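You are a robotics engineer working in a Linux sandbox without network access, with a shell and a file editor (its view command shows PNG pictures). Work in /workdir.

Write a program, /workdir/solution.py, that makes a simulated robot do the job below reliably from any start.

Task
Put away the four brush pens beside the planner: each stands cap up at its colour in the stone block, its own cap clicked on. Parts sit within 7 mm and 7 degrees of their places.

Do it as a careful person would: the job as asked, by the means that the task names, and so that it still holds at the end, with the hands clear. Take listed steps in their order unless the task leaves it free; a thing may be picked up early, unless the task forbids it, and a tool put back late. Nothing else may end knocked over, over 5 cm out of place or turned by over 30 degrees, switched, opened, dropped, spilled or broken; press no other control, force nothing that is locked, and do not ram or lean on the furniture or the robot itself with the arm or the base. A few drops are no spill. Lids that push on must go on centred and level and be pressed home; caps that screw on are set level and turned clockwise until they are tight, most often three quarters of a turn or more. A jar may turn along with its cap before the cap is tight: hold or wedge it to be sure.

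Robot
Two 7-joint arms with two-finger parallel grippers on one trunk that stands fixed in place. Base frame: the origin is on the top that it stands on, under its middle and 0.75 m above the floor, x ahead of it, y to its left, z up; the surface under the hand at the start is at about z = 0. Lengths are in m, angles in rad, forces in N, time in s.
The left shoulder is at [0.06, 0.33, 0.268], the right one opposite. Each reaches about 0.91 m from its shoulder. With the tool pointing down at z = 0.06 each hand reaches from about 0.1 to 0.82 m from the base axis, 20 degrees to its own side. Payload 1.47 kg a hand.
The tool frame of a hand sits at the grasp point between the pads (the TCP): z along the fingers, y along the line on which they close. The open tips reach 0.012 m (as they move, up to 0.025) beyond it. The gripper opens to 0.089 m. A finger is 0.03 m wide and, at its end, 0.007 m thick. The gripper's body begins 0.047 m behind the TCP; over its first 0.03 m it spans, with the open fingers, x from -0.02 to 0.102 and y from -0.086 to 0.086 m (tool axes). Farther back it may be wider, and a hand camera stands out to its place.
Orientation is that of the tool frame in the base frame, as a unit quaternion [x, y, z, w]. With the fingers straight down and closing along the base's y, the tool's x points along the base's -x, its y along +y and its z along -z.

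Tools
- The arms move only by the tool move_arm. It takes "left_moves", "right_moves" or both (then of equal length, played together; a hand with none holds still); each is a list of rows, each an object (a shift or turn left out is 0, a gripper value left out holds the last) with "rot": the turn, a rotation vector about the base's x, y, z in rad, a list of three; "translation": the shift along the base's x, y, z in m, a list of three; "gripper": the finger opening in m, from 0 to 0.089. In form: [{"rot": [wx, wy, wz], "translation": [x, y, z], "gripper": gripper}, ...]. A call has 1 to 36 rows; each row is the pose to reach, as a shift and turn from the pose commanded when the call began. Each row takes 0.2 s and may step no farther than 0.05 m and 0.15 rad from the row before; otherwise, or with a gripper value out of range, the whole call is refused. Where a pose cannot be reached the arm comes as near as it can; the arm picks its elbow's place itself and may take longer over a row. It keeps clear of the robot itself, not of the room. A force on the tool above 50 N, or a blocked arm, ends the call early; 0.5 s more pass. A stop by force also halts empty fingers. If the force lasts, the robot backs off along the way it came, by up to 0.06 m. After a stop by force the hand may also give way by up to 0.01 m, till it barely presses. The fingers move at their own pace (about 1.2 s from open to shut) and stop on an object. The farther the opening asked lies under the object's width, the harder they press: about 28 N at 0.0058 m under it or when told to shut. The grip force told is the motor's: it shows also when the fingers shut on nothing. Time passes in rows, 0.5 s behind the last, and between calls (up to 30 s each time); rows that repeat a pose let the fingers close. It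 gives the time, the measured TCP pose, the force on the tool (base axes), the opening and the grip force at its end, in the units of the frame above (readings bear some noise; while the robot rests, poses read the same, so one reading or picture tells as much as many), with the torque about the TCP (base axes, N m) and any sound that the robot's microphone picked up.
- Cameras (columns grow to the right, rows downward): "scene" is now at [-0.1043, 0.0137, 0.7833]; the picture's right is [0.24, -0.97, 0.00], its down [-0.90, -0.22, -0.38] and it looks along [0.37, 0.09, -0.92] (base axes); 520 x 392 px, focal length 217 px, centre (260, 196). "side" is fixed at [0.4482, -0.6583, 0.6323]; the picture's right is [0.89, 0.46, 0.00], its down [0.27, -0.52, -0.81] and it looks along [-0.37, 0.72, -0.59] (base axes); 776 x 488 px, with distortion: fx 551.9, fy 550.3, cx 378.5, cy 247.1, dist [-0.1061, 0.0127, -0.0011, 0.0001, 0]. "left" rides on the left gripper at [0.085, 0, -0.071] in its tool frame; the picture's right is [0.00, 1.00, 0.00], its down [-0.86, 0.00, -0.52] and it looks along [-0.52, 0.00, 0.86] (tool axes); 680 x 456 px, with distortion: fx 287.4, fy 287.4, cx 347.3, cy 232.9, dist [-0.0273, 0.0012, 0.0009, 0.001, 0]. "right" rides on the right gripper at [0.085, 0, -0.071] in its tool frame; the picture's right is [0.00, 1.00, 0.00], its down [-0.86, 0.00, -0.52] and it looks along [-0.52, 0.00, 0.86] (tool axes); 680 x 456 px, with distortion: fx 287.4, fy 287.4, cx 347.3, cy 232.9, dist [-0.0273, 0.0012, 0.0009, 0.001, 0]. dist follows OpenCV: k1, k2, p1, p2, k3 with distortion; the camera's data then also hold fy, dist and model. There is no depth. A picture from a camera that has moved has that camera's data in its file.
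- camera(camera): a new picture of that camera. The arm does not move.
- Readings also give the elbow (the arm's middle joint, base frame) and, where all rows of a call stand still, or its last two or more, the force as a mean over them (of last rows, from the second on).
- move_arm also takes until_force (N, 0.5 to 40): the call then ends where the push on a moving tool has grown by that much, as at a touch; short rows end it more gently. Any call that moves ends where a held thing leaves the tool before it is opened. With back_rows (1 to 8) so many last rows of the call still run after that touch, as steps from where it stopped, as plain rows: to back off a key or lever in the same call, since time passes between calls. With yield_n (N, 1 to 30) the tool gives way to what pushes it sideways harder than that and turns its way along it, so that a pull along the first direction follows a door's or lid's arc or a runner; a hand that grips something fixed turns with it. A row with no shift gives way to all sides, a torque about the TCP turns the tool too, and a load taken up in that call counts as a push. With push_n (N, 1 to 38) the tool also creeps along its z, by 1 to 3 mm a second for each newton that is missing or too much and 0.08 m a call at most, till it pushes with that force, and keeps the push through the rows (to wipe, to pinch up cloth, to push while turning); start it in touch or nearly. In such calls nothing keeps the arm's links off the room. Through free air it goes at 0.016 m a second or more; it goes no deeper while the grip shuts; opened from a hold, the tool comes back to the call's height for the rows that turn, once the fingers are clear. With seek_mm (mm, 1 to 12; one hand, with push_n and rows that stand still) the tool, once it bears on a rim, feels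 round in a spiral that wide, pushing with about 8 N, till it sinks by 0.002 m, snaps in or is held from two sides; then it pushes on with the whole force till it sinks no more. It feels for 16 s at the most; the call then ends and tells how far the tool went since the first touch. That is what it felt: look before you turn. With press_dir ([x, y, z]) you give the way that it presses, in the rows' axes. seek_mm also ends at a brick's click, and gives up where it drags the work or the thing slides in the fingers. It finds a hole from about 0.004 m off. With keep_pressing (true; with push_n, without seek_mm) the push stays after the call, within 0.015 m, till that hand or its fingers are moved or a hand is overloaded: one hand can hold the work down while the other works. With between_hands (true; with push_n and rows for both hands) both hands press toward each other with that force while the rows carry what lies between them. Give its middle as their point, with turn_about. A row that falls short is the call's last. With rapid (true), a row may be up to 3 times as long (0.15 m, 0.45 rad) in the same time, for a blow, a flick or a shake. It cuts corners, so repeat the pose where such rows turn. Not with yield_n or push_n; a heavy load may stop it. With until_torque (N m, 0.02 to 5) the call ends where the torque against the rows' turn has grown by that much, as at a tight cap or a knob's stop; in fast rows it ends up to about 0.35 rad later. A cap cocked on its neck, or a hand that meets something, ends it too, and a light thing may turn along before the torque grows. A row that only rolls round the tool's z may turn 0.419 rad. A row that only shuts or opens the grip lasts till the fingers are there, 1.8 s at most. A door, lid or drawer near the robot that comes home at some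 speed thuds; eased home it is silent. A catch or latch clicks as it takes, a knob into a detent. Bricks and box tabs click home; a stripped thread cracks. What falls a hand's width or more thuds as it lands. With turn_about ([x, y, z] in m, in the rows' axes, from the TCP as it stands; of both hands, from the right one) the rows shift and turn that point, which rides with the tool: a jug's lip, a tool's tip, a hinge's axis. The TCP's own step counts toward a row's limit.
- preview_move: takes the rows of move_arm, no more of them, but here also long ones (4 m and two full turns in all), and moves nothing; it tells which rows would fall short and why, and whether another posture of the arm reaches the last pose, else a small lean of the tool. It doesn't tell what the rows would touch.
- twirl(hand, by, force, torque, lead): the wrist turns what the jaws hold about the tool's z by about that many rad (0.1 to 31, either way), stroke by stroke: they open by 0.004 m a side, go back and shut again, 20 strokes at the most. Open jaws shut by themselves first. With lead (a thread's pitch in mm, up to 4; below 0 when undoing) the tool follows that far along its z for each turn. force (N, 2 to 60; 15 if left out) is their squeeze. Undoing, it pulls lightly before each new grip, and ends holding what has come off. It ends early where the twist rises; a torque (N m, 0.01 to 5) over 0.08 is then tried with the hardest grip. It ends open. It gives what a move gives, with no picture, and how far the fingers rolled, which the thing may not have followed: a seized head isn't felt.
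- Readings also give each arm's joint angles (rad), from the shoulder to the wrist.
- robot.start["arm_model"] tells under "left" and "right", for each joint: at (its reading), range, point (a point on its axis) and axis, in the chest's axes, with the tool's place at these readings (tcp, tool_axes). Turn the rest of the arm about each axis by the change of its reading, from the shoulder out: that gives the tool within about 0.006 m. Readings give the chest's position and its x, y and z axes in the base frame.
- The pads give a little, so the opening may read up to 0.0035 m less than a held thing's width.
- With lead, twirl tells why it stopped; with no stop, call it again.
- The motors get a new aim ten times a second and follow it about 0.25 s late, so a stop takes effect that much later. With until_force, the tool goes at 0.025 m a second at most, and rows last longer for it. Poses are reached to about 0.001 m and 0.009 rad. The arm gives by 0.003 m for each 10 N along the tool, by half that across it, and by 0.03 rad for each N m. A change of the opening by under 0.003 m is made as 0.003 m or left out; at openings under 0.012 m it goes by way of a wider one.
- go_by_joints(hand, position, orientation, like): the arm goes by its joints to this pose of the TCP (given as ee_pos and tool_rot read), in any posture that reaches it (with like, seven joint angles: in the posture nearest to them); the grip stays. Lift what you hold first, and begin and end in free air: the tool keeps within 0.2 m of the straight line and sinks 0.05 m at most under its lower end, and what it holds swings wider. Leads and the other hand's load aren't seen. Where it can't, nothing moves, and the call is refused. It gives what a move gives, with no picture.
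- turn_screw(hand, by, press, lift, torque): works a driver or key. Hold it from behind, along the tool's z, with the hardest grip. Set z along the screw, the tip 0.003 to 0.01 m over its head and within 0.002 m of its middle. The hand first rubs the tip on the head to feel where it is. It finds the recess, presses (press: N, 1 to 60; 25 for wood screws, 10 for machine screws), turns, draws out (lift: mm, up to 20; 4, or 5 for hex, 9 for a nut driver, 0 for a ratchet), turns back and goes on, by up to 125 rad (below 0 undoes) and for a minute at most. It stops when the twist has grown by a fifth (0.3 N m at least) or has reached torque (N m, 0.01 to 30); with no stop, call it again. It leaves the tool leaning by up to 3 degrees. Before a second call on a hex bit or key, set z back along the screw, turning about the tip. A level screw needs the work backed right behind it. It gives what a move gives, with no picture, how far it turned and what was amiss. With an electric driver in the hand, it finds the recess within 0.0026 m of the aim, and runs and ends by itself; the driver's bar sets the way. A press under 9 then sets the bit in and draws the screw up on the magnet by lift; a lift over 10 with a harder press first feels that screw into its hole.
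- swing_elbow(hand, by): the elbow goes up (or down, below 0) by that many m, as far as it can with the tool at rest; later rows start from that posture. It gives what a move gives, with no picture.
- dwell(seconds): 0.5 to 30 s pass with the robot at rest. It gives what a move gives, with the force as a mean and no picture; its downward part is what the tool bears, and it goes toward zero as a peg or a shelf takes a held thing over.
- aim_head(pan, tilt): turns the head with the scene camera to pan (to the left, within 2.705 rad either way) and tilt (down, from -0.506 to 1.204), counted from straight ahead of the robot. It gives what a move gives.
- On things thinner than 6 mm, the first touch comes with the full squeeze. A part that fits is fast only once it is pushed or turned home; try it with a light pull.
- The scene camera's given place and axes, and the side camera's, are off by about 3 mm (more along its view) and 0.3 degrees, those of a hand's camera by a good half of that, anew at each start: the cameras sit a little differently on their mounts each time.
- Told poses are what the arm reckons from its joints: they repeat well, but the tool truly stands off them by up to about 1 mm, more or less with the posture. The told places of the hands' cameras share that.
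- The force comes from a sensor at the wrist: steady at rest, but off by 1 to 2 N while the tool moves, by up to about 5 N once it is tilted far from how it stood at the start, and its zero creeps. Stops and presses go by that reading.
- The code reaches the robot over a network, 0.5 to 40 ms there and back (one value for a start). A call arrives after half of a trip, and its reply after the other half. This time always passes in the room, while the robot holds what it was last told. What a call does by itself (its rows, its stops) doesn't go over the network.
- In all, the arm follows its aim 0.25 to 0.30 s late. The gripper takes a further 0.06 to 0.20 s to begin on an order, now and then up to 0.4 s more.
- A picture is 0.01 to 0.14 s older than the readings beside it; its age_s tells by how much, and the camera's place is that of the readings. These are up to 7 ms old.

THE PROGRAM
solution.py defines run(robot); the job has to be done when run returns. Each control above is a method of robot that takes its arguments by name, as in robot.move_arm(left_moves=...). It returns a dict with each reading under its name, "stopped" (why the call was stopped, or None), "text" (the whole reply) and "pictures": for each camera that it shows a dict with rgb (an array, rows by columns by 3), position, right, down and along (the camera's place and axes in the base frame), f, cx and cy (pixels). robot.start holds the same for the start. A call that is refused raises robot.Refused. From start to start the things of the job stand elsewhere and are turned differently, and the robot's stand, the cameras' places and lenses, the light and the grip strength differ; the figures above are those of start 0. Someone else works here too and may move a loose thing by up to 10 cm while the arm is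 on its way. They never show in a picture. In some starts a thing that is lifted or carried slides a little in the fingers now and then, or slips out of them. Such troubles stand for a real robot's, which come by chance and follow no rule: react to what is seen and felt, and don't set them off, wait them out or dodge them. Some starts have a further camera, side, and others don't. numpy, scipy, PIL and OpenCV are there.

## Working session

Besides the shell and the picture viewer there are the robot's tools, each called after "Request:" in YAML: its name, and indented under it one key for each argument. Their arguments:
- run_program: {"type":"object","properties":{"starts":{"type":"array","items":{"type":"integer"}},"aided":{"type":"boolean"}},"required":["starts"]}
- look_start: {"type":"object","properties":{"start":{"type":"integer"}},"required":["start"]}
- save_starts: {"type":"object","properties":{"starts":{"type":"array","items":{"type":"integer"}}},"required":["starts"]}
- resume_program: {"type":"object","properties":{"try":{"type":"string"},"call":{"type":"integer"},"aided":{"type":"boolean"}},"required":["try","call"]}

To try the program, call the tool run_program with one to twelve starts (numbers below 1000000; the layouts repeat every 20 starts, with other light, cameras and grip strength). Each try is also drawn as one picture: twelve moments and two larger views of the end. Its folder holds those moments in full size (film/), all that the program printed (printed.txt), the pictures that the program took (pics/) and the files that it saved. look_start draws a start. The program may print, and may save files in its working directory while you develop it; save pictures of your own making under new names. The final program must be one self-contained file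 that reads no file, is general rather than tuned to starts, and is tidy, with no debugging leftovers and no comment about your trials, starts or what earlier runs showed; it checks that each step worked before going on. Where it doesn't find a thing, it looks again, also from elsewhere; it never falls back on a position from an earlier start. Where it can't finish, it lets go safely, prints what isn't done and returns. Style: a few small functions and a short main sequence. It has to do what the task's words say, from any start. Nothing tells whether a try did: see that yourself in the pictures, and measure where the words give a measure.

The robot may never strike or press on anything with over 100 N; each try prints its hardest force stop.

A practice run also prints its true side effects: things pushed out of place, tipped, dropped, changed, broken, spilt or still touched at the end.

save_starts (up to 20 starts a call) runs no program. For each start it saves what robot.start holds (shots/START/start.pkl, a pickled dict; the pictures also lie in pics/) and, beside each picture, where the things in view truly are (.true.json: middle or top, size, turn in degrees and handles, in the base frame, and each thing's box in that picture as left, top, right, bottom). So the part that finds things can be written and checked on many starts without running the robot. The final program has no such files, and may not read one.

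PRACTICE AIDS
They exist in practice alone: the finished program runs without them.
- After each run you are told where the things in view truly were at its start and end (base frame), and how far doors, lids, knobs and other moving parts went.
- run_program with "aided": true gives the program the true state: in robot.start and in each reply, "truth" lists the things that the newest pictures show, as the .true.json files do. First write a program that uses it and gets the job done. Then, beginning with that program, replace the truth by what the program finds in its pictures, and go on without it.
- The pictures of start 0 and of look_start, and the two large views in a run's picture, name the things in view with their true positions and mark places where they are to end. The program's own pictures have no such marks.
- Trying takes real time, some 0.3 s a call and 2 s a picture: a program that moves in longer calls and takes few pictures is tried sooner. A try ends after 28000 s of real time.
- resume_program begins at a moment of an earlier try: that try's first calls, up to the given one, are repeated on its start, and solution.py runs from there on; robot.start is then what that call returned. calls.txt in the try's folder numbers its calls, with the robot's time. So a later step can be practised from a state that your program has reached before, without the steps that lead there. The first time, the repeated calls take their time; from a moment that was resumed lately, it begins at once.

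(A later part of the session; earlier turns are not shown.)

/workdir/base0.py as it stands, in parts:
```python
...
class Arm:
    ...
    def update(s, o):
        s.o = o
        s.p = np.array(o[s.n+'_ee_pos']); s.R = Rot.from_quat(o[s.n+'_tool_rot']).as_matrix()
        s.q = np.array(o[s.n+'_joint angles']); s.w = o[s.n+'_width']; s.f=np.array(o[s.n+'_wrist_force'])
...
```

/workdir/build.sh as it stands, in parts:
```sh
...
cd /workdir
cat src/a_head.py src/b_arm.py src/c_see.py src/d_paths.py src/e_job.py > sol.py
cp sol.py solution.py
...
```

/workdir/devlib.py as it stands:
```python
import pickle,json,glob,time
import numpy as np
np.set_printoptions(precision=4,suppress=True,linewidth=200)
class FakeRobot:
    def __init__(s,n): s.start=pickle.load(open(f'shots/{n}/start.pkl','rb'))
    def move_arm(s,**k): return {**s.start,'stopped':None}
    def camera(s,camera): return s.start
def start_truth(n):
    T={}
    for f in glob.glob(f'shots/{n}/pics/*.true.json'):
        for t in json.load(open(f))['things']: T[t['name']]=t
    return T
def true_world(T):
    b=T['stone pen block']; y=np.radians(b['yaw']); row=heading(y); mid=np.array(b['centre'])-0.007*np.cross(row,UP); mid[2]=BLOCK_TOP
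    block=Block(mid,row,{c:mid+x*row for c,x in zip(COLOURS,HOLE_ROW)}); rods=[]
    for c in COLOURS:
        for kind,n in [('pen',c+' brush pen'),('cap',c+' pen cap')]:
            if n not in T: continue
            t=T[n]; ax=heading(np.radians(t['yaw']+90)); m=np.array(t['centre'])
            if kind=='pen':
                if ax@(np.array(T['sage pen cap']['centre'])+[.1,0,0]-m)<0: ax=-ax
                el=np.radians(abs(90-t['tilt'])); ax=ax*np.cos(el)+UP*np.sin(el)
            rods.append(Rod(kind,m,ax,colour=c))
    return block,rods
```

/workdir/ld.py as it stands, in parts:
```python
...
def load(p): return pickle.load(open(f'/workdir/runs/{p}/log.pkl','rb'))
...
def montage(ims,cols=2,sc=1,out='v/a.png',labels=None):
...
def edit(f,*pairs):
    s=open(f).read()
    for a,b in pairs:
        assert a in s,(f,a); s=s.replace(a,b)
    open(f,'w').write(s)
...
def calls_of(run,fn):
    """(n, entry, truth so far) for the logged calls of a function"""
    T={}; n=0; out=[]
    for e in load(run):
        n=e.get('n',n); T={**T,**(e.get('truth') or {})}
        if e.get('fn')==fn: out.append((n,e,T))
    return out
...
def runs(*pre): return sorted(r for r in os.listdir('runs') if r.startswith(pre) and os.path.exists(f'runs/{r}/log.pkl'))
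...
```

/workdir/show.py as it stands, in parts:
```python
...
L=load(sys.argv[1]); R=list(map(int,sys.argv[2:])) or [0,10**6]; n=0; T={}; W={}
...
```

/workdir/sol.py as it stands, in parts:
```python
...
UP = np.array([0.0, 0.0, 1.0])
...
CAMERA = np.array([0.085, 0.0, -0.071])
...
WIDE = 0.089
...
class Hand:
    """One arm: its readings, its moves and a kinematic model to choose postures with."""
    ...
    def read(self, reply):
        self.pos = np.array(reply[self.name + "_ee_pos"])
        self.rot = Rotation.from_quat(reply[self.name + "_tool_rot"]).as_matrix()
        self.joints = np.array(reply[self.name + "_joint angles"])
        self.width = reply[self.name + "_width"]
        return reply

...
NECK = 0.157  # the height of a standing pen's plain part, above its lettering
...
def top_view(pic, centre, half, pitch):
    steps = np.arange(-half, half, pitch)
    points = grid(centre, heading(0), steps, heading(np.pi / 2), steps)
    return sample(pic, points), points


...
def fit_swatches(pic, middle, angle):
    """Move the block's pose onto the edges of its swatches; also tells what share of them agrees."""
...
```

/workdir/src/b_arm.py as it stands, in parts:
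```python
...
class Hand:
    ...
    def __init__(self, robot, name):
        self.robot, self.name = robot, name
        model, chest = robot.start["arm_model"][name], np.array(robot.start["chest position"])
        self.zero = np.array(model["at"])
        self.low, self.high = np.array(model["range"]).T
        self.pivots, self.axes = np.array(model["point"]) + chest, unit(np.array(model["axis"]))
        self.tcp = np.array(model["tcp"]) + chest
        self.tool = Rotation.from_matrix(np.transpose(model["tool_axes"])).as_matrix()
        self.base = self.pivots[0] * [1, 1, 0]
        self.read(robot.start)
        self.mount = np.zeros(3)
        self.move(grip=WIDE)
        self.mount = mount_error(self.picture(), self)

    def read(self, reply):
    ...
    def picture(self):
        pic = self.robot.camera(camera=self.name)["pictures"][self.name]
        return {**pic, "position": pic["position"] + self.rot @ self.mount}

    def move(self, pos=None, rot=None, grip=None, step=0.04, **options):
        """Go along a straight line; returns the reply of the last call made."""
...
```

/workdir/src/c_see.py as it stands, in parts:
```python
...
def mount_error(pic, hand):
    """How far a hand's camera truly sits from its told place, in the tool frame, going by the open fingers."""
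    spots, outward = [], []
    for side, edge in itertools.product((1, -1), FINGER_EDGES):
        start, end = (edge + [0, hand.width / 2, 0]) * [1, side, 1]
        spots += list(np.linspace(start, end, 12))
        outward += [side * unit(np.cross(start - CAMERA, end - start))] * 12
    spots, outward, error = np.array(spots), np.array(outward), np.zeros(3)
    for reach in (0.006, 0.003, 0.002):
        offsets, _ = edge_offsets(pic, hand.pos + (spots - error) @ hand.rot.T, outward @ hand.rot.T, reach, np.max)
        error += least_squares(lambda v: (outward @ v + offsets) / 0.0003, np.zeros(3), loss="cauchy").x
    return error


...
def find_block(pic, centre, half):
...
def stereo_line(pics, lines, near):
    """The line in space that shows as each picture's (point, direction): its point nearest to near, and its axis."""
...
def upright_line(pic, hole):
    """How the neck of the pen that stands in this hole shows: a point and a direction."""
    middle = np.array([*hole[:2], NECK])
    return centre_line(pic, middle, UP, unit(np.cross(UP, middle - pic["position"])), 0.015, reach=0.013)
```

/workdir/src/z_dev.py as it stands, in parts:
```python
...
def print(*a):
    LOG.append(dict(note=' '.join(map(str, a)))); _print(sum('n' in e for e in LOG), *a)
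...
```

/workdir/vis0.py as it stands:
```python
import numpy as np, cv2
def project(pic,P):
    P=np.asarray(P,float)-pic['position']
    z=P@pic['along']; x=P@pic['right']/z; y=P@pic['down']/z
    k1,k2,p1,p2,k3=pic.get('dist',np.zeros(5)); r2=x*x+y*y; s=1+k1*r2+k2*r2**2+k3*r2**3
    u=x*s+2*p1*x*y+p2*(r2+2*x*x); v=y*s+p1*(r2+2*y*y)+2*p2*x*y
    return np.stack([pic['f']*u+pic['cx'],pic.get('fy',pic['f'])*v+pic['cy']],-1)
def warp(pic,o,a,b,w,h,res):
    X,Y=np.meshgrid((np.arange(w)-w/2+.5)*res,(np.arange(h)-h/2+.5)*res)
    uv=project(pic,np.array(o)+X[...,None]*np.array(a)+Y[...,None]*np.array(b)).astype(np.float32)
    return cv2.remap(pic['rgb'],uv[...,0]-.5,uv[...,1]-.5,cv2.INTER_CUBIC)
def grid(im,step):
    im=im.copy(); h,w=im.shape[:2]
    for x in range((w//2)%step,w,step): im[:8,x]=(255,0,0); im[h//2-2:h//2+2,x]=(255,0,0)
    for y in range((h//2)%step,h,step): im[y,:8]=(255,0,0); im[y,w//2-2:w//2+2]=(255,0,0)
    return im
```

```bash
cd /workdir && cat > ev_cap.py <<'EOF'
exec(open('ld.py').read())
f=lambda v,k=1:' '.join(f'{x:5.{k}f}' for x in np.ravel(v))
for run in runs(*sys.argv[1:]):
    T={}; L=load(run); st=None
    for i,e in enumerate(L):
        T.update(e.get('truth') or {})
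        if e.get('fn')=='stereo_line' and abs(e['result'][0][2]-NECK)<1e-3: st=e['result'][0]; hole=e['args'][2]; out=[]
        if st is not None and e.get('call')=='move_arm' and e['kw'].get('until_force')==3:
            h=e['hand']; r=e['reply']; p=np.array(r[h+'_ee_pos']); rot=Rotation.from_quat(r[h+'_tool_rot']).as_matrix()
            pre=[x for x in L[:i] if x.get('call')=='move_arm'][-1]; TT={}
            for x in L[:i]: TT.update(x.get('truth') or {})
            blk,_=true_world(TT); c=min(blk.holes,key=lambda c:np.linalg.norm((blk.holes[c]-st)[:2])); H=blk.holes[c]
            pc=np.array(TT[c+' brush pen']['centre']); lean=(pc-H)*[1,1,0]/(0.102-0.034)
            neck=H+lean*(NECK-.034); tip=H+lean*(.191-.034); cap=np.array(TT[c+' pen cap']['centre'])
            ax=rot[:,[2,1]]
            nxt=[]
            for x in L[i+1:]:
                if x.get('call')=='move_arm':
                    if 'cap' not in x['stack'] or 'recover' in x['stack']: break
                    if x['kw'].get('until_force'): nxt.append(f"{x['kw']['until_force']}N:{x['reply'][h+'_ee_pos'][2]*1e3:.0f}"+('*' if 'snap' in x['reply']['text'] else ''))
            print(run[4:],e['n'],h[0],c[:3],'| holeerr',f((hole-H)@ax*1e3),'| neckerr',f((st-neck)@ax*1e3),'| tiplean',f((tip-H)@ax*1e3),'| cap-tip',f((cap-tip)@ax*1e3),'tilt',TT[c+' pen cap']['tilt'],f"z {p[2]*1e3:.0f}",'STOP' if r['stopped'] else '',*nxt); st=None
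EOF
python3 ev_cap.py 012; python3 show.py 012_start7 204 212 | cut -c1-200;  python3 show.py 012_start7 266 282 | cut -c1-200
```

```text
start6 105 l san | holeerr   1.6   0.2 | neckerr   1.6  -0.0 | tiplean  -1.2  -0.7 | cap-tip   1.6   0.9 tilt 1 z 197  5N:185 12N:184*
start6 166 r ros | holeerr   5.8  -2.1 | neckerr   3.4  -3.2 | tiplean  -1.1   2.5 | cap-tip   3.4  -4.0 tilt 1 z 212 STOP
start6 238 l sag | holeerr   0.7  -0.1 | neckerr   2.2  -1.3 | tiplean  -1.5   2.2 | cap-tip   2.7  -1.4 tilt 0 z 208 STOP 5N:208 12N:182*
start6 436 r ros | holeerr   3.8   1.3 | neckerr   4.1   0.9 | tiplean  -2.7  -0.2 | cap-tip   5.3   0.5 tilt 0 z 211 STOP 5N:211 12N:182* 2.5N:25 3N:224
start7 107 l san | holeerr   0.5   2.3 | neckerr   0.9   3.4 | tiplean  -0.2  -3.0 | cap-tip   0.6   3.4 tilt 0 z 206 STOP 5N:206 12N:182*
start7 162 r ros | holeerr   1.0   5.5 | neckerr  -0.3   1.9 | tiplean   1.7   5.4 | cap-tip   0.0   1.3 tilt 0 z 208 STOP 5N:208 12N:182*
start7 364 r sag | holeerr  -0.5   5.6 | neckerr   0.3   3.8 | tiplean  -1.4   0.6 | cap-tip   0.8   3.5 tilt 0 z 210 STOP 5N:210 12N:182*
start8 103 l san | holeerr   0.6   2.6 | neckerr  -1.1   1.2 | tiplean   0.7  -1.0 | cap-tip  -0.1   0.9 tilt 1 z 197  5N:183 12N:182*
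start8 155 r ros | holeerr   3.2   1.9 | neckerr  -0.1  -0.1 | tiplean   0.9   3.4 | cap-tip  -5.8  -0.1 tilt 1 z 208 STOP 5N:208 12N:182 18N:182 25N:177
start8 325 l sag | holeerr   1.7   2.7 | neckerr   1.0   1.8 | tiplean  -0.1   0.1 | cap-tip   2.0   2.4 tilt 0 z 207 STOP 5N:207 12N:182*
start9 106 l san | holeerr  22.5   0.9 | neckerr  22.0   1.2 | tiplean   1.2   0.3 | cap-tip  34.5   0.5 tilt 2 z 191  5N:179 12N:178*
start9 213 l sag | holeerr   2.8   1.2 | neckerr   0.4  -0.4 | tiplean  -0.9   3.2 | cap-tip   1.0  -1.0 tilt 1 z 197  5N:184 12N:182*
start9 273 r och | holeerr   3.3   0.5 | neckerr   2.2   2.4 | tiplean  -2.5  -3.4 | cap-tip   3.7   3.5 tilt 0 z 198  5N:186 12N:185*
204 mo l ['pick'] 374.0 48.4 38.0 w 27.1 F -0.1 -0.3 0.2   [sac tool 3.2 0.2 21.0 tilt 90]
205 mo l ['pick'] 374.0 48.5 38.0 w 13.2 F 0.0 0.0 0.0   [sac tool 3.2 0.1 21.0 tilt 90]
   in_tool 3.6 -0.3 19.0 | 1.000 -0.001 -0.002
206 mo l ['pick'] 374.5 48.8 120.6 w 13.2 F 0.4 -0.2 -0.2   [sac tool 3.8 0.3 20.6 tilt 90]
207 mo l ['pick'] 376.1 28.8 280.6 w 13.2 F 0.1 0.0 0.0   [sac tool 3.6 -0.0 20.6 tilt 90]
208 go l ['travel'] 254.9 -140.5 286.3 w 0.0 F -0.4 -0.3 -0.1 STOP and): the held thing left the tool; the comma  heard: thud
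NOTE Trying again: the left arm was stopped: stopped (left hand): the held thing left the tool; the commanded pose is now the measured one.
209 mo l ['recover'] 256.8 -139.3 331.7 w 0.0 F -0.1 -0.1 -0.2  
210 mo l ['recover'] 256.8 -139.4 331.4 w 0.0 F -0.1 -0.1 -0.2  
211 mo l ['recover'] 256.8 -139.4 331.3 w 88.3 F -0.1 -0.1 -0.3  
212 go l ['travel'] 340.6 30.2 337.1 w 88.3 F -0.1 -0.4 -0.2  
266 mo r ['cap'] 264.9 -41.8 216.5 w 13.2 F 1.4 1.4 -0.6   [occ tool 5.5 -0.2 19.5 tilt 1]
267 pic r ['cap']
   stereo_line ['214.0 -94.9 163.3', '245.5 834.2 493.8']
268 mo r ['cap'] 231.2 -49.6 227.2 w 13.2 F 1.4 1.2 -0.5   [occ tool 5.2 -0.6 19.8 tilt 1]
269 mo r ['cap'] 220.3 -76.7 227.5 w 13.2 F 1.5 1.9 -0.5   [occ tool 5.5 -0.7 19.7 tilt 1]
270 pic r ['cap']
271 mo r ['cap'] 220.3 -77.0 208.0 w 13.2 F 1.4 1.5 0.5 STOP 12 (right hand): the force on the tool change  [occ tool 4.9 -0.8 19.4 tilt 1]
272 mo r ['cap'] 220.3 -77.1 208.0 w 13.2 F 1.6 1.4 1.0 STOP 3 (right hand): the force on the tool changed  [occ tool 5.0 -0.8 19.3 tilt 1]
273 mo r ['cap'] 220.3 -77.1 207.9 w 22.1 F 1.6 1.4 -0.7   heard: thud
274 mo r ['cap'] 220.6 -75.8 183.5 w 22.1 F 1.4 1.4 -0.7  
275 mo r ['cap'] 220.5 -75.8 183.5 w 6.5 F 1.4 1.5 -0.5  
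276 mo r ['cap'] 220.9 -75.7 183.2 w 6.5 F 1.4 1.3 -0.3 STOP 4 (right hand): the force on the tool changed 
277 mo r ['cap'] 221.1 -75.5 180.5 w 6.7 F 1.5 1.4 -0.5 STOP 6 (right hand): the force on the tool changed 
278 mo r ['cap'] 221.4 -75.7 178.4 w 7.2 F 1.2 1.2 18.2  
NOTE Trying again: the cap did not click.
279 mo r ['recover'] 221.1 -76.2 222.0 w 6.7 F 1.4 1.3 -0.8  
280 mo r ['recover'] 236.1 -33.8 222.4 w 6.7 F 1.7 1.2 -0.7  
281 mo r ['recover'] 235.8 -34.2 299.4 w 6.7 F 1.3 1.1 -0.8  
282 mo r ['recover'] 235.7 -33.9 299.8 w 88.8 F 1.4 1.4 -0.6   heard: thud
```

```bash
cd /workdir && python3 show.py 012_start8 148 172 | cut -c1-200
```

```text
148 mo r ['approach'] 271.8 -115.9 215.5 w 12.8 F 0.0 0.2 -0.3   [roc tool 5.5 1.0 16.5 tilt 1]
149 pic r ['cap']
150 mo r ['cap'] 299.6 -167.0 216.0 w 11.6 F -0.2 0.2 -0.2   [roc tool 5.9 0.3 13.6 tilt 1]
151 pic r ['cap']
   stereo_line ['232.7 -173.1 157.0', '-1.2 15.4 999.9']
152 mo r ['cap'] 275.6 -148.7 226.7 w 11.6 F 0.1 0.0 -0.1   [roc tool 5.7 0.5 13.7 tilt 1]
153 mo r ['cap'] 249.2 -164.0 226.5 w 11.6 F -0.1 0.3 -0.5   [roc tool 5.5 0.5 13.2 tilt 1]
154 pic r ['cap']
155 mo r ['cap'] 250.2 -163.4 208.5 w 11.6 F -0.2 0.3 1.6 STOP 11 (right hand): the force on the tool change  [roc tool 5.5 0.5 14.4 tilt 1]
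156 mo r ['cap'] 250.0 -163.6 208.5 w 11.6 F -0.1 0.5 1.9 STOP 3 (right hand): the force on the tool changed  [roc tool 5.5 0.4 14.1 tilt 1]
157 mo r ['cap'] 249.8 -162.7 208.5 w 21.6 F -0.2 0.3 -0.3  
158 mo r ['cap'] 248.9 -163.7 182.6 w 21.6 F 0.4 0.8 -0.6  
159 mo r ['cap'] 248.6 -164.0 182.2 w 6.4 F -0.2 0.4 -0.1  
160 mo r ['cap'] 248.6 -163.8 182.1 w 6.4 F -0.3 0.3 0.5 STOP 4 (right hand): the force on the tool changed 
161 mo r ['cap'] 247.9 -163.7 181.8 w 6.8 F -0.5 0.2 1.2 STOP 5 (right hand): the force on the tool changed 
162 mo r ['cap'] 249.0 -163.6 176.8 w 7.2 F -1.4 0.4 22.8  
NOTE Trying again: the cap did not click.
163 mo r ['recover'] 249.1 -163.8 220.5 w 7.2 F -0.3 0.2 -0.3  
164 mo r ['recover'] 288.5 -141.9 221.0 w 7.2 F 0.0 0.4 -0.3  
165 mo r ['recover'] 288.0 -141.9 300.4 w 7.2 F 0.0 0.2 -0.5  
166 go r ['travel'] 260.2 113.3 280.2 w 7.2 F 0.1 0.1 -0.3  
167 mo r ['recover'] 180.1 188.9 110.2 w 7.2 F 0.0 0.2 -0.1  
168 mo r ['recover'] 180.1 189.2 26.0 w 7.2 F -0.1 0.0 0.2  
169 mo r ['recover'] 180.1 189.2 26.0 w 26.8 F -0.1 0.1 -0.2  
170 mo r ['recover'] 180.2 188.1 111.1 w 26.8 F -0.1 0.1 -0.2  
171 mo r ['recover'] 260.9 113.0 280.6 w 88.8 F 0.2 -0.1 -0.4  
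172 mo r ['recover'] 260.6 113.4 280.2 w 88.8 F -0.1 0.2 0.1  
```

```bash
cd /workdir && cat > ev_slide.py <<'EOF'
exec(open('ld.py').read())
f=lambda v,k=1:' '.join(f'{x:5.{k}f}' for x in np.ravel(v))
for run in runs(*sys.argv[1:]):
    last=None
    for e in load(run):
        if e.get('call') not in('move_arm','go_by_joints') or 'reply' not in e: continue
        h=e['hand']; r=e['reply']; p=np.array(r[h+'_ee_pos']); rot=Rotation.from_quat(r[h+'_tool_rot']).as_matrix(); w=r[h+'_width']
        if r['stopped'] and 'left the tool' in r['stopped']: print(run[4:],e['n'],'SLIP',last and last[0],f(p*1e3,0),e['stack'][-3:])
        if not .007<w<.016: last=None; continue
        near=sorted([(np.linalg.norm(v['centre']-p),k,v) for k,v in (e.get('truth') or {}).items() if 'block' not in k],key=lambda a:a[0])
        if not near or near[0][0]>.05: continue
        _,k,v=near[0]; c=(v['centre']-p)@rot*1e3; tt=np.degrees(np.arccos(abs(rot[2,0]))); dt=min(v['tilt'],180-v['tilt'])-tt
        if last and last[0]==k and (np.abs(c-last[1]).max()>1.8 or abs(dt-last[2])>2.5 or abs(w-last[3])>.0003): print(run[4:],e['n'],k,f(last[1]),'->',f(c),f'tilt {last[2]:.0f}->{dt:.0f} w {last[3]*1e3:.1f}->{w*1e3:.1f}',[s for s in e['stack'] if s not in('move','go','swing')][-1],e['kw'].get('until_force',''))
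        last=k,c,dt,w
EOF
python3 ev_slide.py 012; cat > t.py <<'EOF'
exec(open('ld.py').read())
L=load('012_start6'); prev={}; rows={'move_arm':[],'go_by_joints':[]}
for e in L:
    if e.get('call') in rows and 'reply' in e: prev[e['hand']]=e
    if e.get('call')=='camera':
        h=e['hand']; r=prev[h]['reply']; p=np.array(r[h+'_ee_pos']); rot=Rotation.from_quat(r[h+'_tool_rot']).as_matrix(); pic=e['reply']['pictures'][h]
        rows[prev[h]['call']].append([*((pic['position']-p)@rot-CAMERA)*1e3,*(pic['along']@rot),pic['age_s']])
for k,v in rows.items(): print(k,len(v),np.mean(v,0),np.std(v,0))
print([k for k in pic]); print(e['reply']['text'][:600]); print([x for x in L if x.get('truth')][-1]['truth'].popitem())
print([x for x in L if x.get('call')=='move_arm'][-1]['reply']['pictures'].keys())
EOF
python3 t.py
```

```text
start7 208 SLIP sage pen cap   255  -140   286 ['approach', 'travel', 'swing']
start7 359 sage pen cap   5.6  -0.6  19.5 ->   7.5  -0.8  19.7 tilt 1->1 w 11.5->11.5 cap 
start8 145 rose pen cap   5.8   1.0  19.6 ->   5.8   1.1  16.9 tilt -1->-1 w 13.2->12.8 pick 
start8 150 rose pen cap   5.5   1.0  16.5 ->   5.9   0.3  13.6 tilt 1->1 w 12.8->11.6 cap 
start8 330 sage pen cap   5.1  -0.2  17.1 ->   5.1   0.5  17.8 tilt -0->-0 w 12.8->12.4 cap 12
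start8 404 rose pen cap   4.2  -0.1  20.0 ->   3.8   0.5  16.8 tilt 0->nan w 13.2->12.4 approach 
start9 95 sand pen cap   5.5  -0.4  24.3 ->   5.7  -0.5  25.0 tilt 11->11 w 12.7->12.3 pick 
start9 97 sand pen cap   5.9  -1.0  25.3 ->   5.8  -0.6  24.7 tilt 11->-12 w 12.3->12.3 travel 
move_arm 82 [-0.6187 -0.6451  0.7534 -0.5168 -0.      0.8561  0.0339] [1.1687 1.0684 0.85   0.0009 0.0009 0.0005 0.0089]
go_by_joints 20 [ 0.2315 -0.122   0.8801 -0.517   0.0001  0.856   0.0369] [1.259  1.1832 0.734  0.001  0.0009 0.0006 0.0098]
['position', 'right', 'down', 'along', 'f', 'cx', 'cy', 'fy', 'dist', 'model', 'age_s', 'rgb']/workdir/ev_slide.py:12: RuntimeWarning: invalid value encountered in arccos
  _,k,v=near[0]; c=(v['centre']-p)@rot*1e3; tt=np.degrees(np.arccos(abs(rot[2,0]))); dt=min(v['tilt'],180-v['tilt'])-tt
Traceback (most recent call last):
  File "/workdir/t.py", line 9, in <module>
    print([k for k in pic]); print(e['reply']['text'][:600]); print([x for x in L if x.get('truth')][-1]['truth'].popitem())
                                   ~^^^^^^^^^
KeyError: 'reply'
```

```bash
cd /workdir && cat > t.py <<'EOF'
exec(open('ld.py').read())
for run in ['012_start6','012_start7']:
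  L=load(run); prev={}; rows={}
  for e in L:
    if e.get('call') in ('move_arm','go_by_joints') and 'reply' in e: prev[e['hand']]=e
    if e.get('call')=='camera':
        h=e['hand']; r=prev[h]['reply']; p=np.array(r[h+'_ee_pos']); rot=Rotation.from_quat(r[h+'_tool_rot']).as_matrix(); pic=e['reply']['pictures'][h]; cam=e
        rows.setdefault((h,prev[h]['call']),[]).append([*((pic['position']-p)@rot-CAMERA)*1e3,*(pic['along']@rot),pic['right']@rot[:,0],pic['age_s']])
  for k,v in rows.items(): print(k,len(v),np.mean(v,0),np.std(v,0))
print(cam['reply']['text'][:300]); print(cam['truth']['stone pen block'], r[h+'_tool_rot'],r[h+'_ee_pos'],pic['along'],pic['position'])
L=load('012_start9')
for n in (88,89,90,91,92,93,94,95,96): 
    e=[e for e in L if e.get('n')==n][0]; print(n,e['stack'][-2:],e['reply'].get('left_ee_pos'),[(k,v['centre']) for k,v in (e['truth'] or {}).items() if k in('sand pen cap','stone pen block')])
EOF
python3 t.py
```

```text
('left', 'move_arm') 21 [-0.0365 -0.0729  0.2786 -0.5168  0.0001  0.8561  0.0003  0.0324] [0.6427 0.6053 0.6829 0.001  0.001  0.0006 0.0007 0.0089]
('right', 'move_arm') 61 [-0.8191 -0.8421  0.9169 -0.5168 -0.0001  0.8561  0.0004  0.0344] [1.2398 1.1211 0.8404 0.0009 0.0009 0.0005 0.0008 0.0089]
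('left', 'go_by_joints') 8 [ 0.6829  0.1021  0.2641 -0.5169 -0.0001  0.8561  0.0006  0.0368] [0.9378 0.2057 0.2571 0.001  0.0008 0.0006 0.0007 0.0104]
('right', 'go_by_joints') 12 [-0.0694 -0.2715  1.2907 -0.5171  0.0002  0.8559  0.0006  0.0369] [1.3525 1.4997 0.6575 0.001  0.001  0.0006 0.001  0.0094]
('left', 'move_arm') 26 [-0.0255  0.1035 -0.0693 -0.5175  0.0001  0.8557 -0.0001  0.0317] [0.541  0.6647 0.2439 0.0009 0.0013 0.0006 0.0013 0.0092]
('right', 'move_arm') 36 [ 0.2926  1.3369  0.9189 -0.5171  0.0005  0.8559 -0.0002  0.0339] [0.5066 1.252  0.648  0.0009 0.0013 0.0006 0.0013 0.0098]
('left', 'go_by_joints') 17 [ 0.0519 -0.6947 -0.2378 -0.5169 -0.0013  0.856  -0.0003  0.0313] [0.1543 0.3708 0.2061 0.0007 0.0008 0.0004 0.0007 0.0077]
('right', 'go_by_joints') 18 [-0.1348 -1.2682  0.9773 -0.5167 -0.001   0.8561 -0.0001  0.0349] [0.5725 1.2801 0.2946 0.0008 0.0013 0.0005 0.0008 0.0113]
taken
{'name': 'stone pen block', 'centre': [0.187, -0.151, 0.028], 'size': [0.19, 0.072, 0.056], 'yaw': -106.0, 'tilt': 0, 'foot_top_z': [0.0, 0.056]} [0.002, 0.969, -0.001, -0.246] [0.2608, -0.1002, 0.3365] [ 0.046  -0.0041 -0.9989] [ 0.2196 -0.1018  0.4387]
88 ['go', 'move'] [0.2497, -0.1874, 0.1121] [('stone pen block', [0.243, -0.05, 0.028]), ('sand pen cap', [0.251, -0.185, 0.006])]
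89 ['inspect', 'picture'] None [('stone pen block', [0.243, -0.05, 0.028]), ('sand pen cap', [0.251, -0.185, 0.006])]
90 ['go', 'move'] [0.2498, -0.19, 0.1152] [('stone pen block', [0.243, -0.05, 0.028]), ('sand pen cap', [0.251, -0.185, 0.006])]
91 ['go', 'move'] [0.2492, -0.1892, 0.0496] [('stone pen block', [0.243, -0.05, 0.028]), ('sand pen cap', [0.251, -0.185, 0.006])]
92 ['pick', 'move'] [0.2506, -0.1895, 0.0298] [('stone pen block', [0.243, -0.05, 0.028]), ('sand pen cap', [0.251, -0.185, 0.006])]
93 ['pick', 'move'] [0.2506, -0.1896, 0.0298] [('stone pen block', [0.243, -0.05, 0.028]), ('sand pen cap', [0.251, -0.185, 0.006])]
94 ['pick', 'move'] [0.2503, -0.1897, 0.0306] [('stone pen block', [0.243, -0.05, 0.028]), ('sand pen cap', [0.251, -0.186, 0.006])]
95 ['go', 'move'] [0.2493, -0.1888, 0.1143] [('stone pen block', [0.243, -0.05, 0.028]), ('sand pen cap', [0.25, -0.185, 0.089])]
96 ['go', 'move'] [0.3022, -0.1133, 0.2796] [('stone pen block', [0.243, -0.05, 0.028]), ('sand pen cap', [0.303, -0.109, 0.254])]
```

```bash
cd /workdir && cat > t.py <<'EOF'
exec(open('ld.py').read())
for run in ['012_start6','012_start7','012_start8']:
  L=load(run); prev={}; rows={}
  for e in L:
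    if e.get('call') in ('move_arm','go_by_joints') and 'reply' in e: prev[e['hand']]=e
    if e.get('call')=='camera':
        h=e['hand']; r=prev[h]['reply']; p=np.array(r[h+'_ee_pos']); rot=Rotation.from_quat(r[h+'_tool_rot']).as_matrix(); pic=e['reply']['pictures'][h]; cam=e
        d=pic['position']-p-rot@CAMERA
        rows.setdefault(h,[]).append([*d*1e3,*rot.ravel()])
  for k,v in rows.items():
      v=np.array(v); A=np.concatenate([np.tile(np.eye(3),(len(v),1,1)),v[:,3:].reshape(-1,3,3)],2).reshape(-1,6); b=v[:,:3].ravel()
      x=np.linalg.lstsq(A,b,rcond=None)[0]
      print(run,k,len(v),'base mean',np.mean(v[:,:3],0),'sd',np.std(v[:,:3],0),'fit base,tool',x.round(2),'res',(A@x-b).std().round(2))
EOF
python3 t.py
```

```text
012_start6 left 29 base mean [-1.0832  0.0165  0.3208] sd [0.2254 0.1585 0.1846] fit base,tool [-0.98  0.03  0.51  0.08  0.07  0.27] res 0.16
012_start6 right 73 base mean [-1.9771  0.9643 -0.8974] sd [0.2197 0.2456 0.2373] fit base,tool [-1.96  1.02 -0.65  0.08  0.02  0.35] res 0.18
012_start7 left 43 base mean [ 0.1474 -0.7435  0.2312] sd [0.2494 0.1738 0.2535] fit base,tool [ 0.3  -0.75  0.51  0.07 -0.03  0.37] res 0.19
012_start7 right 54 base mean [-0.2095 -1.9893 -0.8381] sd [0.2447 0.2044 0.2166] fit base,tool [-0.1  -1.96 -0.59  0.04  0.03  0.35] res 0.18
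012_start8 left 64 base mean [ 0.101 -0.848  0.231] sd [0.2418 0.1745 0.233 ] fit base,tool [ 0.2  -0.81  0.49  0.07  0.01  0.36] res 0.17
012_start8 right 39 base mean [-0.4695 -1.9437 -0.8584] sd [0.2362 0.1726 0.221 ] fit base,tool [-0.42 -1.89 -0.64  0.08  0.03  0.3 ] res 0.17
```

```bash
cd /workdir && cat > t.py <<'EOF'
exec(open('ld.py').read())
A=[]
for n in range(20):
    rb=FakeRobot(n)
    for h in ('left','right'):
        hand=Hand(rb,h); pic=rb.start['pictures'][h]
        d=(pic['position']-hand.pos)@hand.rot-CAMERA
        R=np.column_stack([pic['right'],pic['down'],pic['along']]); a=np.radians(31.13)
        nom=hand.rot@np.array([[0,1,0],[-np.cos(a),0,-np.sin(a)],[-np.sin(a),0,np.cos(a)]]).T
        A.append([*d*1e3,*hand.mount*1e3,*(d+hand.mount)*1e3,*np.degrees(Rotation.from_matrix(R@nom.T).as_rotvec())])
A=np.array(A); print(A.mean(0).round(2)); print(A.std(0).round(2)); print(A[::2].mean(0).round(2)); print(A[1::2].mean(0).round(2)); print(A[:8].round(2))
EOF
python3 t.py; python3 -c "
import json;print(json.load(open('/workdir/start0/pics/000_left.json')))"
```

```text
[-0.13 -0.22  0.38  0.01  0.29 -0.   -0.12  0.07  0.38  0.02 -0.02  0.01]
[1.12 0.98 0.55 1.97 1.36 1.69 1.49 0.87 1.68 0.07 0.05 0.06]
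[-0.09 -0.13 -0.15 -0.12  0.08  0.37 -0.21 -0.06  0.22  0.02 -0.02  0.01]
[-0.18 -0.31  0.91  0.14  0.51 -0.37 -0.03  0.2   0.54  0.02 -0.02 -0.  ]
[[ 0.36  0.86 -0.27  0.57 -0.38 -2.51  0.93  0.48 -2.78 -0.02 -0.1  -0.09]
 [-0.2   2.    1.    3.88 -2.55 -3.06  3.68 -0.55 -2.06  0.02 -0.12 -0.04]
 [-0.34  0.46 -0.07  2.16 -1.31 -2.54  1.82 -0.86 -2.61  0.12  0.09  0.07]
 [-1.6   0.4   0.6   2.35  1.15 -0.72  0.75  1.55 -0.12  0.07  0.06  0.05]
 [-0.2  -1.   -0.2  -2.5   0.99  2.08 -2.7  -0.01  1.88  0.01  0.04  0.07]
 [ 1.   -1.8   1.1  -2.22  3.7   0.63 -1.22  1.9   1.73 -0.02 -0.01  0.06]
 [ 0.64 -0.6   0.07 -1.76  0.8   1.13 -1.12  0.2   1.2   0.12 -0.11 -0.01]
 [ 1.56  0.27  0.63 -1.57 -0.61 -0.53 -0.01 -0.34  0.1   0.14 -0.04 -0.09]]
{'position': [0.3819, 0.2708, 0.3504], 'right': [0.0016, 1.0, -0.0023], 'down': [0.854, -0.0002, 0.5202], 'along': [0.5202, -0.0028, -0.854], 'f': 287.4, 'cx': 347.3, 'cy': 232.9, 'fy': 287.4, 'dist': [-0.0273, 0.0012, 0.0009, 0.001, 0], 'model': 'radial', 'age_s': 0.101}
```

```bash
cd /workdir && cat > t.py <<'EOF'
exec(open('ld.py').read())
edit('src/b_arm.py',("""        self.mount = np.zeros(3)
        self.move(grip=WIDE)
        self.mount = mount_error(self.picture(), self)
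""","""        self.eye = CAMERA
        self.move(grip=WIDE)
        self.eye = CAMERA + mount_error(self.picture(), self)
"""),("""pic["position"] + self.rot @ self.mount}""","""self.pos + self.rot @ self.eye}"""))
edit('src/c_see.py',("truly sits from its told place","truly sits from its nominal place"))
EOF
python3 t.py; cat >> ld.py <<'EOF'
_load=load
def load(run):
    """runs before 013 placed the camera differently: put that right"""
    L=_load(run)
    if run>='013' or run<'011': return L
    class H: pass
    pose={}; eye={}; at={}
    for e in L:
        if e.get('call') in ('move_arm','go_by_joints') and 'reply' in e:
            h=e['hand']; r=e['reply']; x=H(); x.pos=np.array(r[h+'_ee_pos']); x.rot=Rotation.from_quat(r[h+'_tool_rot']).as_matrix(); x.width=r[h+'_width']; pose[h]=x
        if e.get('call')=='camera':
            h=e['hand']; x=pose[h]; pic=e['reply']['pictures'][h]
            if h not in eye: eye[h]=CAMERA+mount_error({**pic,'position':x.pos+x.rot@CAMERA},x)
            pic['position']=at[id(pic['rgb'])]=x.pos+x.rot@eye[h]
        def fix(a):
            if isinstance(a,dict) and 'rgb' in a: a['position']=at[id(a['rgb'])]
            elif isinstance(a,list): [fix(b) for b in a]
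        if 'fn' in e: fix(e['args'])
    return L
EOF
cat > t2.py <<'EOF'
exec(open('ld.py').read())
f=lambda v,k=1:' '.join(f'{x:5.{k}f}' for x in np.ravel(v))
for run in runs('012'):
    E=[]
    for n,e,T in calls_of(run,'find_block'):
        b=find_block(*e['args']); blk,_=true_world(T)
        if b is None: print(run,n,'none',e['args'][2]); continue
        d=(b.middle-blk.middle)[:2]*1e3
        if np.abs(d).max()>4: print(run,n,f(d),round(b.agreeing,2),e['args'][2])
        elif e['args'][2]<.2: E.append([*d,b.agreeing])
    print(run,'block mean',f(np.mean(E,0)),'sd',f(np.std(E,0)),'min agree',np.min(E,0)[2].round(2))
    for n,e,T in calls_of(run,'stereo_line'):
        if abs(e['args'][2][2]-NECK)>1e-3: continue
        pics,_,near=e['args']; blk,_=true_world(T); c=min(blk.holes,key=lambda c:np.linalg.norm((blk.holes[c]-near)[:2])); H=blk.holes[c]
        lines=[upright_line(p,near) for p in pics]; st,ax=stereo_line(pics,lines,near)
        neck=H+(np.array(T[c+' brush pen']['centre'])-H)*[1,1,0]/(0.102-0.038)*(NECK-.038); y=pics[0]['right']
        print('   ',n,c,'neck err',f((st-neck)@np.array([np.cross(y,UP),y]).T*1e3),'axis',f(ax,2))
EOF
python3 t2.py
```

```text
012_start6 261 none 0.12
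012_start6 291   4.6  44.6 0.65 0.12
012_start6 334   4.8  44.9 0.65 0.12
012_start6 380   4.6  44.4 0.68 0.12
012_start6 460   5.0  44.4 0.64 0.12
012_start6 block mean  -0.4   0.4   0.6 sd   0.8   0.5   0.1 min agree 0.55
    101 sand neck err   1.6   1.4 axis  0.01 -0.01  1.00
    162 rose neck err   1.6  -1.0 axis  0.00  0.00  1.00
    234 sage neck err   1.8  -1.4 axis -0.01  0.00  1.00
    295 ochre neck err   8.1   1.7 axis  0.11  0.89  0.44
    338 ochre neck err   7.3   1.4 axis  0.11  0.89  0.43
    384 ochre neck err   7.6   1.1 axis  0.10  0.90  0.43
    432 rose neck err   2.5   0.5 axis  0.00 -0.03  1.00
    464 ochre neck err   7.3   1.4 axis  0.11  0.90  0.42
012_start7 238 none 0.12
012_start7 263  13.2  42.8 0.62 0.12
012_start7 285 none 0.28
012_start7 318 none 0.28
012_start7 327 none 0.28
012_start7 336 none 0.28
012_start7 378 none 0.28
012_start7 396 none 0.28
012_start7 405 none 0.28
012_start7 417 none 0.28
012_start7 429 none 0.28
012_start7 444 none 0.28
012_start7 453 none 0.28
012_start7 465 none 0.28
012_start7 block mean  -1.1  -0.9   0.7 sd   0.5   0.3   0.1 min agree 0.56
    103 sand neck err   0.4   1.5 axis  0.00 -0.00  1.00
    158 rose neck err  -0.9  -2.2 axis -0.07  0.04  1.00
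    267 ochre neck err   8.0   0.6 axis  0.25  0.84  0.49
    360 sage neck err   1.1  -0.2 axis -0.01  0.02  1.00
012_start8 block mean  -1.4  -0.5   0.7 sd   0.2   0.8   0.1 min agree 0.51
    99 sand neck err  -1.3   0.4 axis  0.01  0.00  1.00
    151 rose neck err  -1.5  -2.8 axis -0.00  0.01  1.00
    321 sage neck err   1.1   0.7 axis -0.01 -0.00  1.00
    376 ochre neck err  -1.9   1.7 axis -0.23 -0.53  0.82
012_start9 233 none 0.12
012_start9 block mean  -1.5  -0.4   0.6 sd   0.4   0.5   0.1 min agree 0.53
    102 sand neck err   0.3   0.3 axis -0.01 -0.01  1.00
    154 rose neck err   0.3  -0.6 axis -0.11  0.19  0.98
    209 sage neck err  -0.3  -2.4 axis  0.06  0.03  1.00
    269 ochre neck err   2.0   0.1 axis -0.01 -0.00  1.00
```

```bash
cd /workdir && cat > t.py <<'EOF'
exec(open('ld.py').read())
ims=[];lab=[]
for run,ns in [('012_start6',[261,291]),('012_start7',[238,263,285,318,327]),('012_start9',[233])]:
    C={n:(e,T) for n,e,T in calls_of(run,'find_block')}
    for n in ns:
        e,T=C[n]; blk,_=true_world(T); pic=e['args'][0]
        rgb,_=top_view(pic,blk.middle,0.125,0.001); ims.append(rgb[::-1,::-1].transpose(0,1,2))
        m,a,ag=fit_swatches(pic,blk.middle,np.arctan2(blk.row[1],blk.row[0])); lab.append(f'{run[4:]} {n} {ag:.2f}')
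montage(ims,4,1,labels=lab)
EOF
python3 t.py
```

```text
(no output)
```

View /workdir/v/a.png

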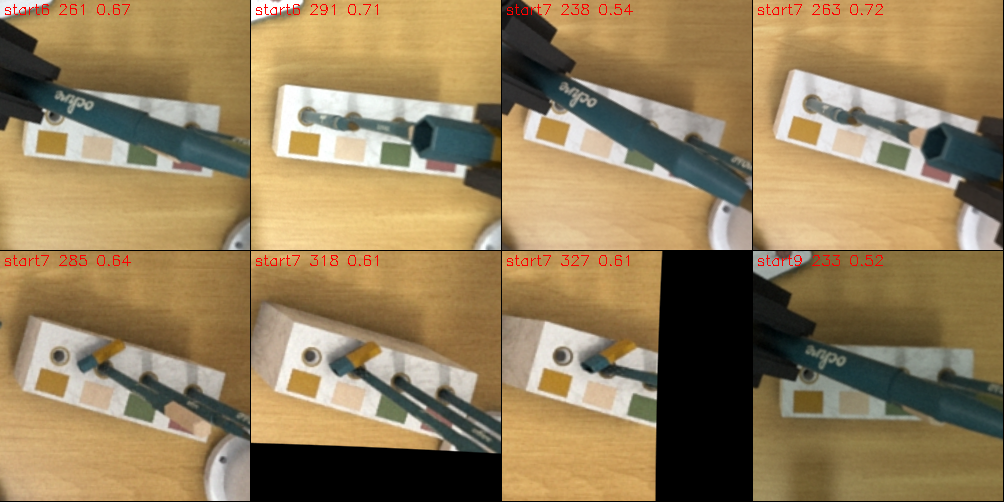

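```bash
cd /workdir && cat > t.py <<'EOF'
exec(open('ld.py').read())
ims=[];lab=[]
for run,ns in [('012_start6',[104,165,237,435]),('012_start7',[106,161,363]),('012_start8',[102,154,324]),('012_start9',[105,212,272])]:
    L=load(run); T={}
    for e in L:
        T.update(e.get('truth') or {})
        if e.get('call')=='move_arm': r=e['reply']
        if e.get('n') in ns:
            h=e['hand']; pic=e['reply']['pictures'][h]; p=np.array(r[h+'_ee_pos']); rot=Rotation.from_quat(r[h+'_tool_rot']).as_matrix()
            c=min((np.array(v['centre'])-p for k,v in T.items() if 'cap' in k),key=np.linalg.norm)@rot*1e3; cx=int(pic['cx'])
            im=pic['rgb'][170:350,cx-32:cx+32].astype(float); ims.append(255*(im/255)**0.6*1.2); lab.append(f"{c[0]:.0f} {c[2]:.0f} w{r[h+'_width']*1e3:.1f}")
montage(ims,7,2.6,labels=lab)
EOF
python3 t.py
```

```text
(no output)
```

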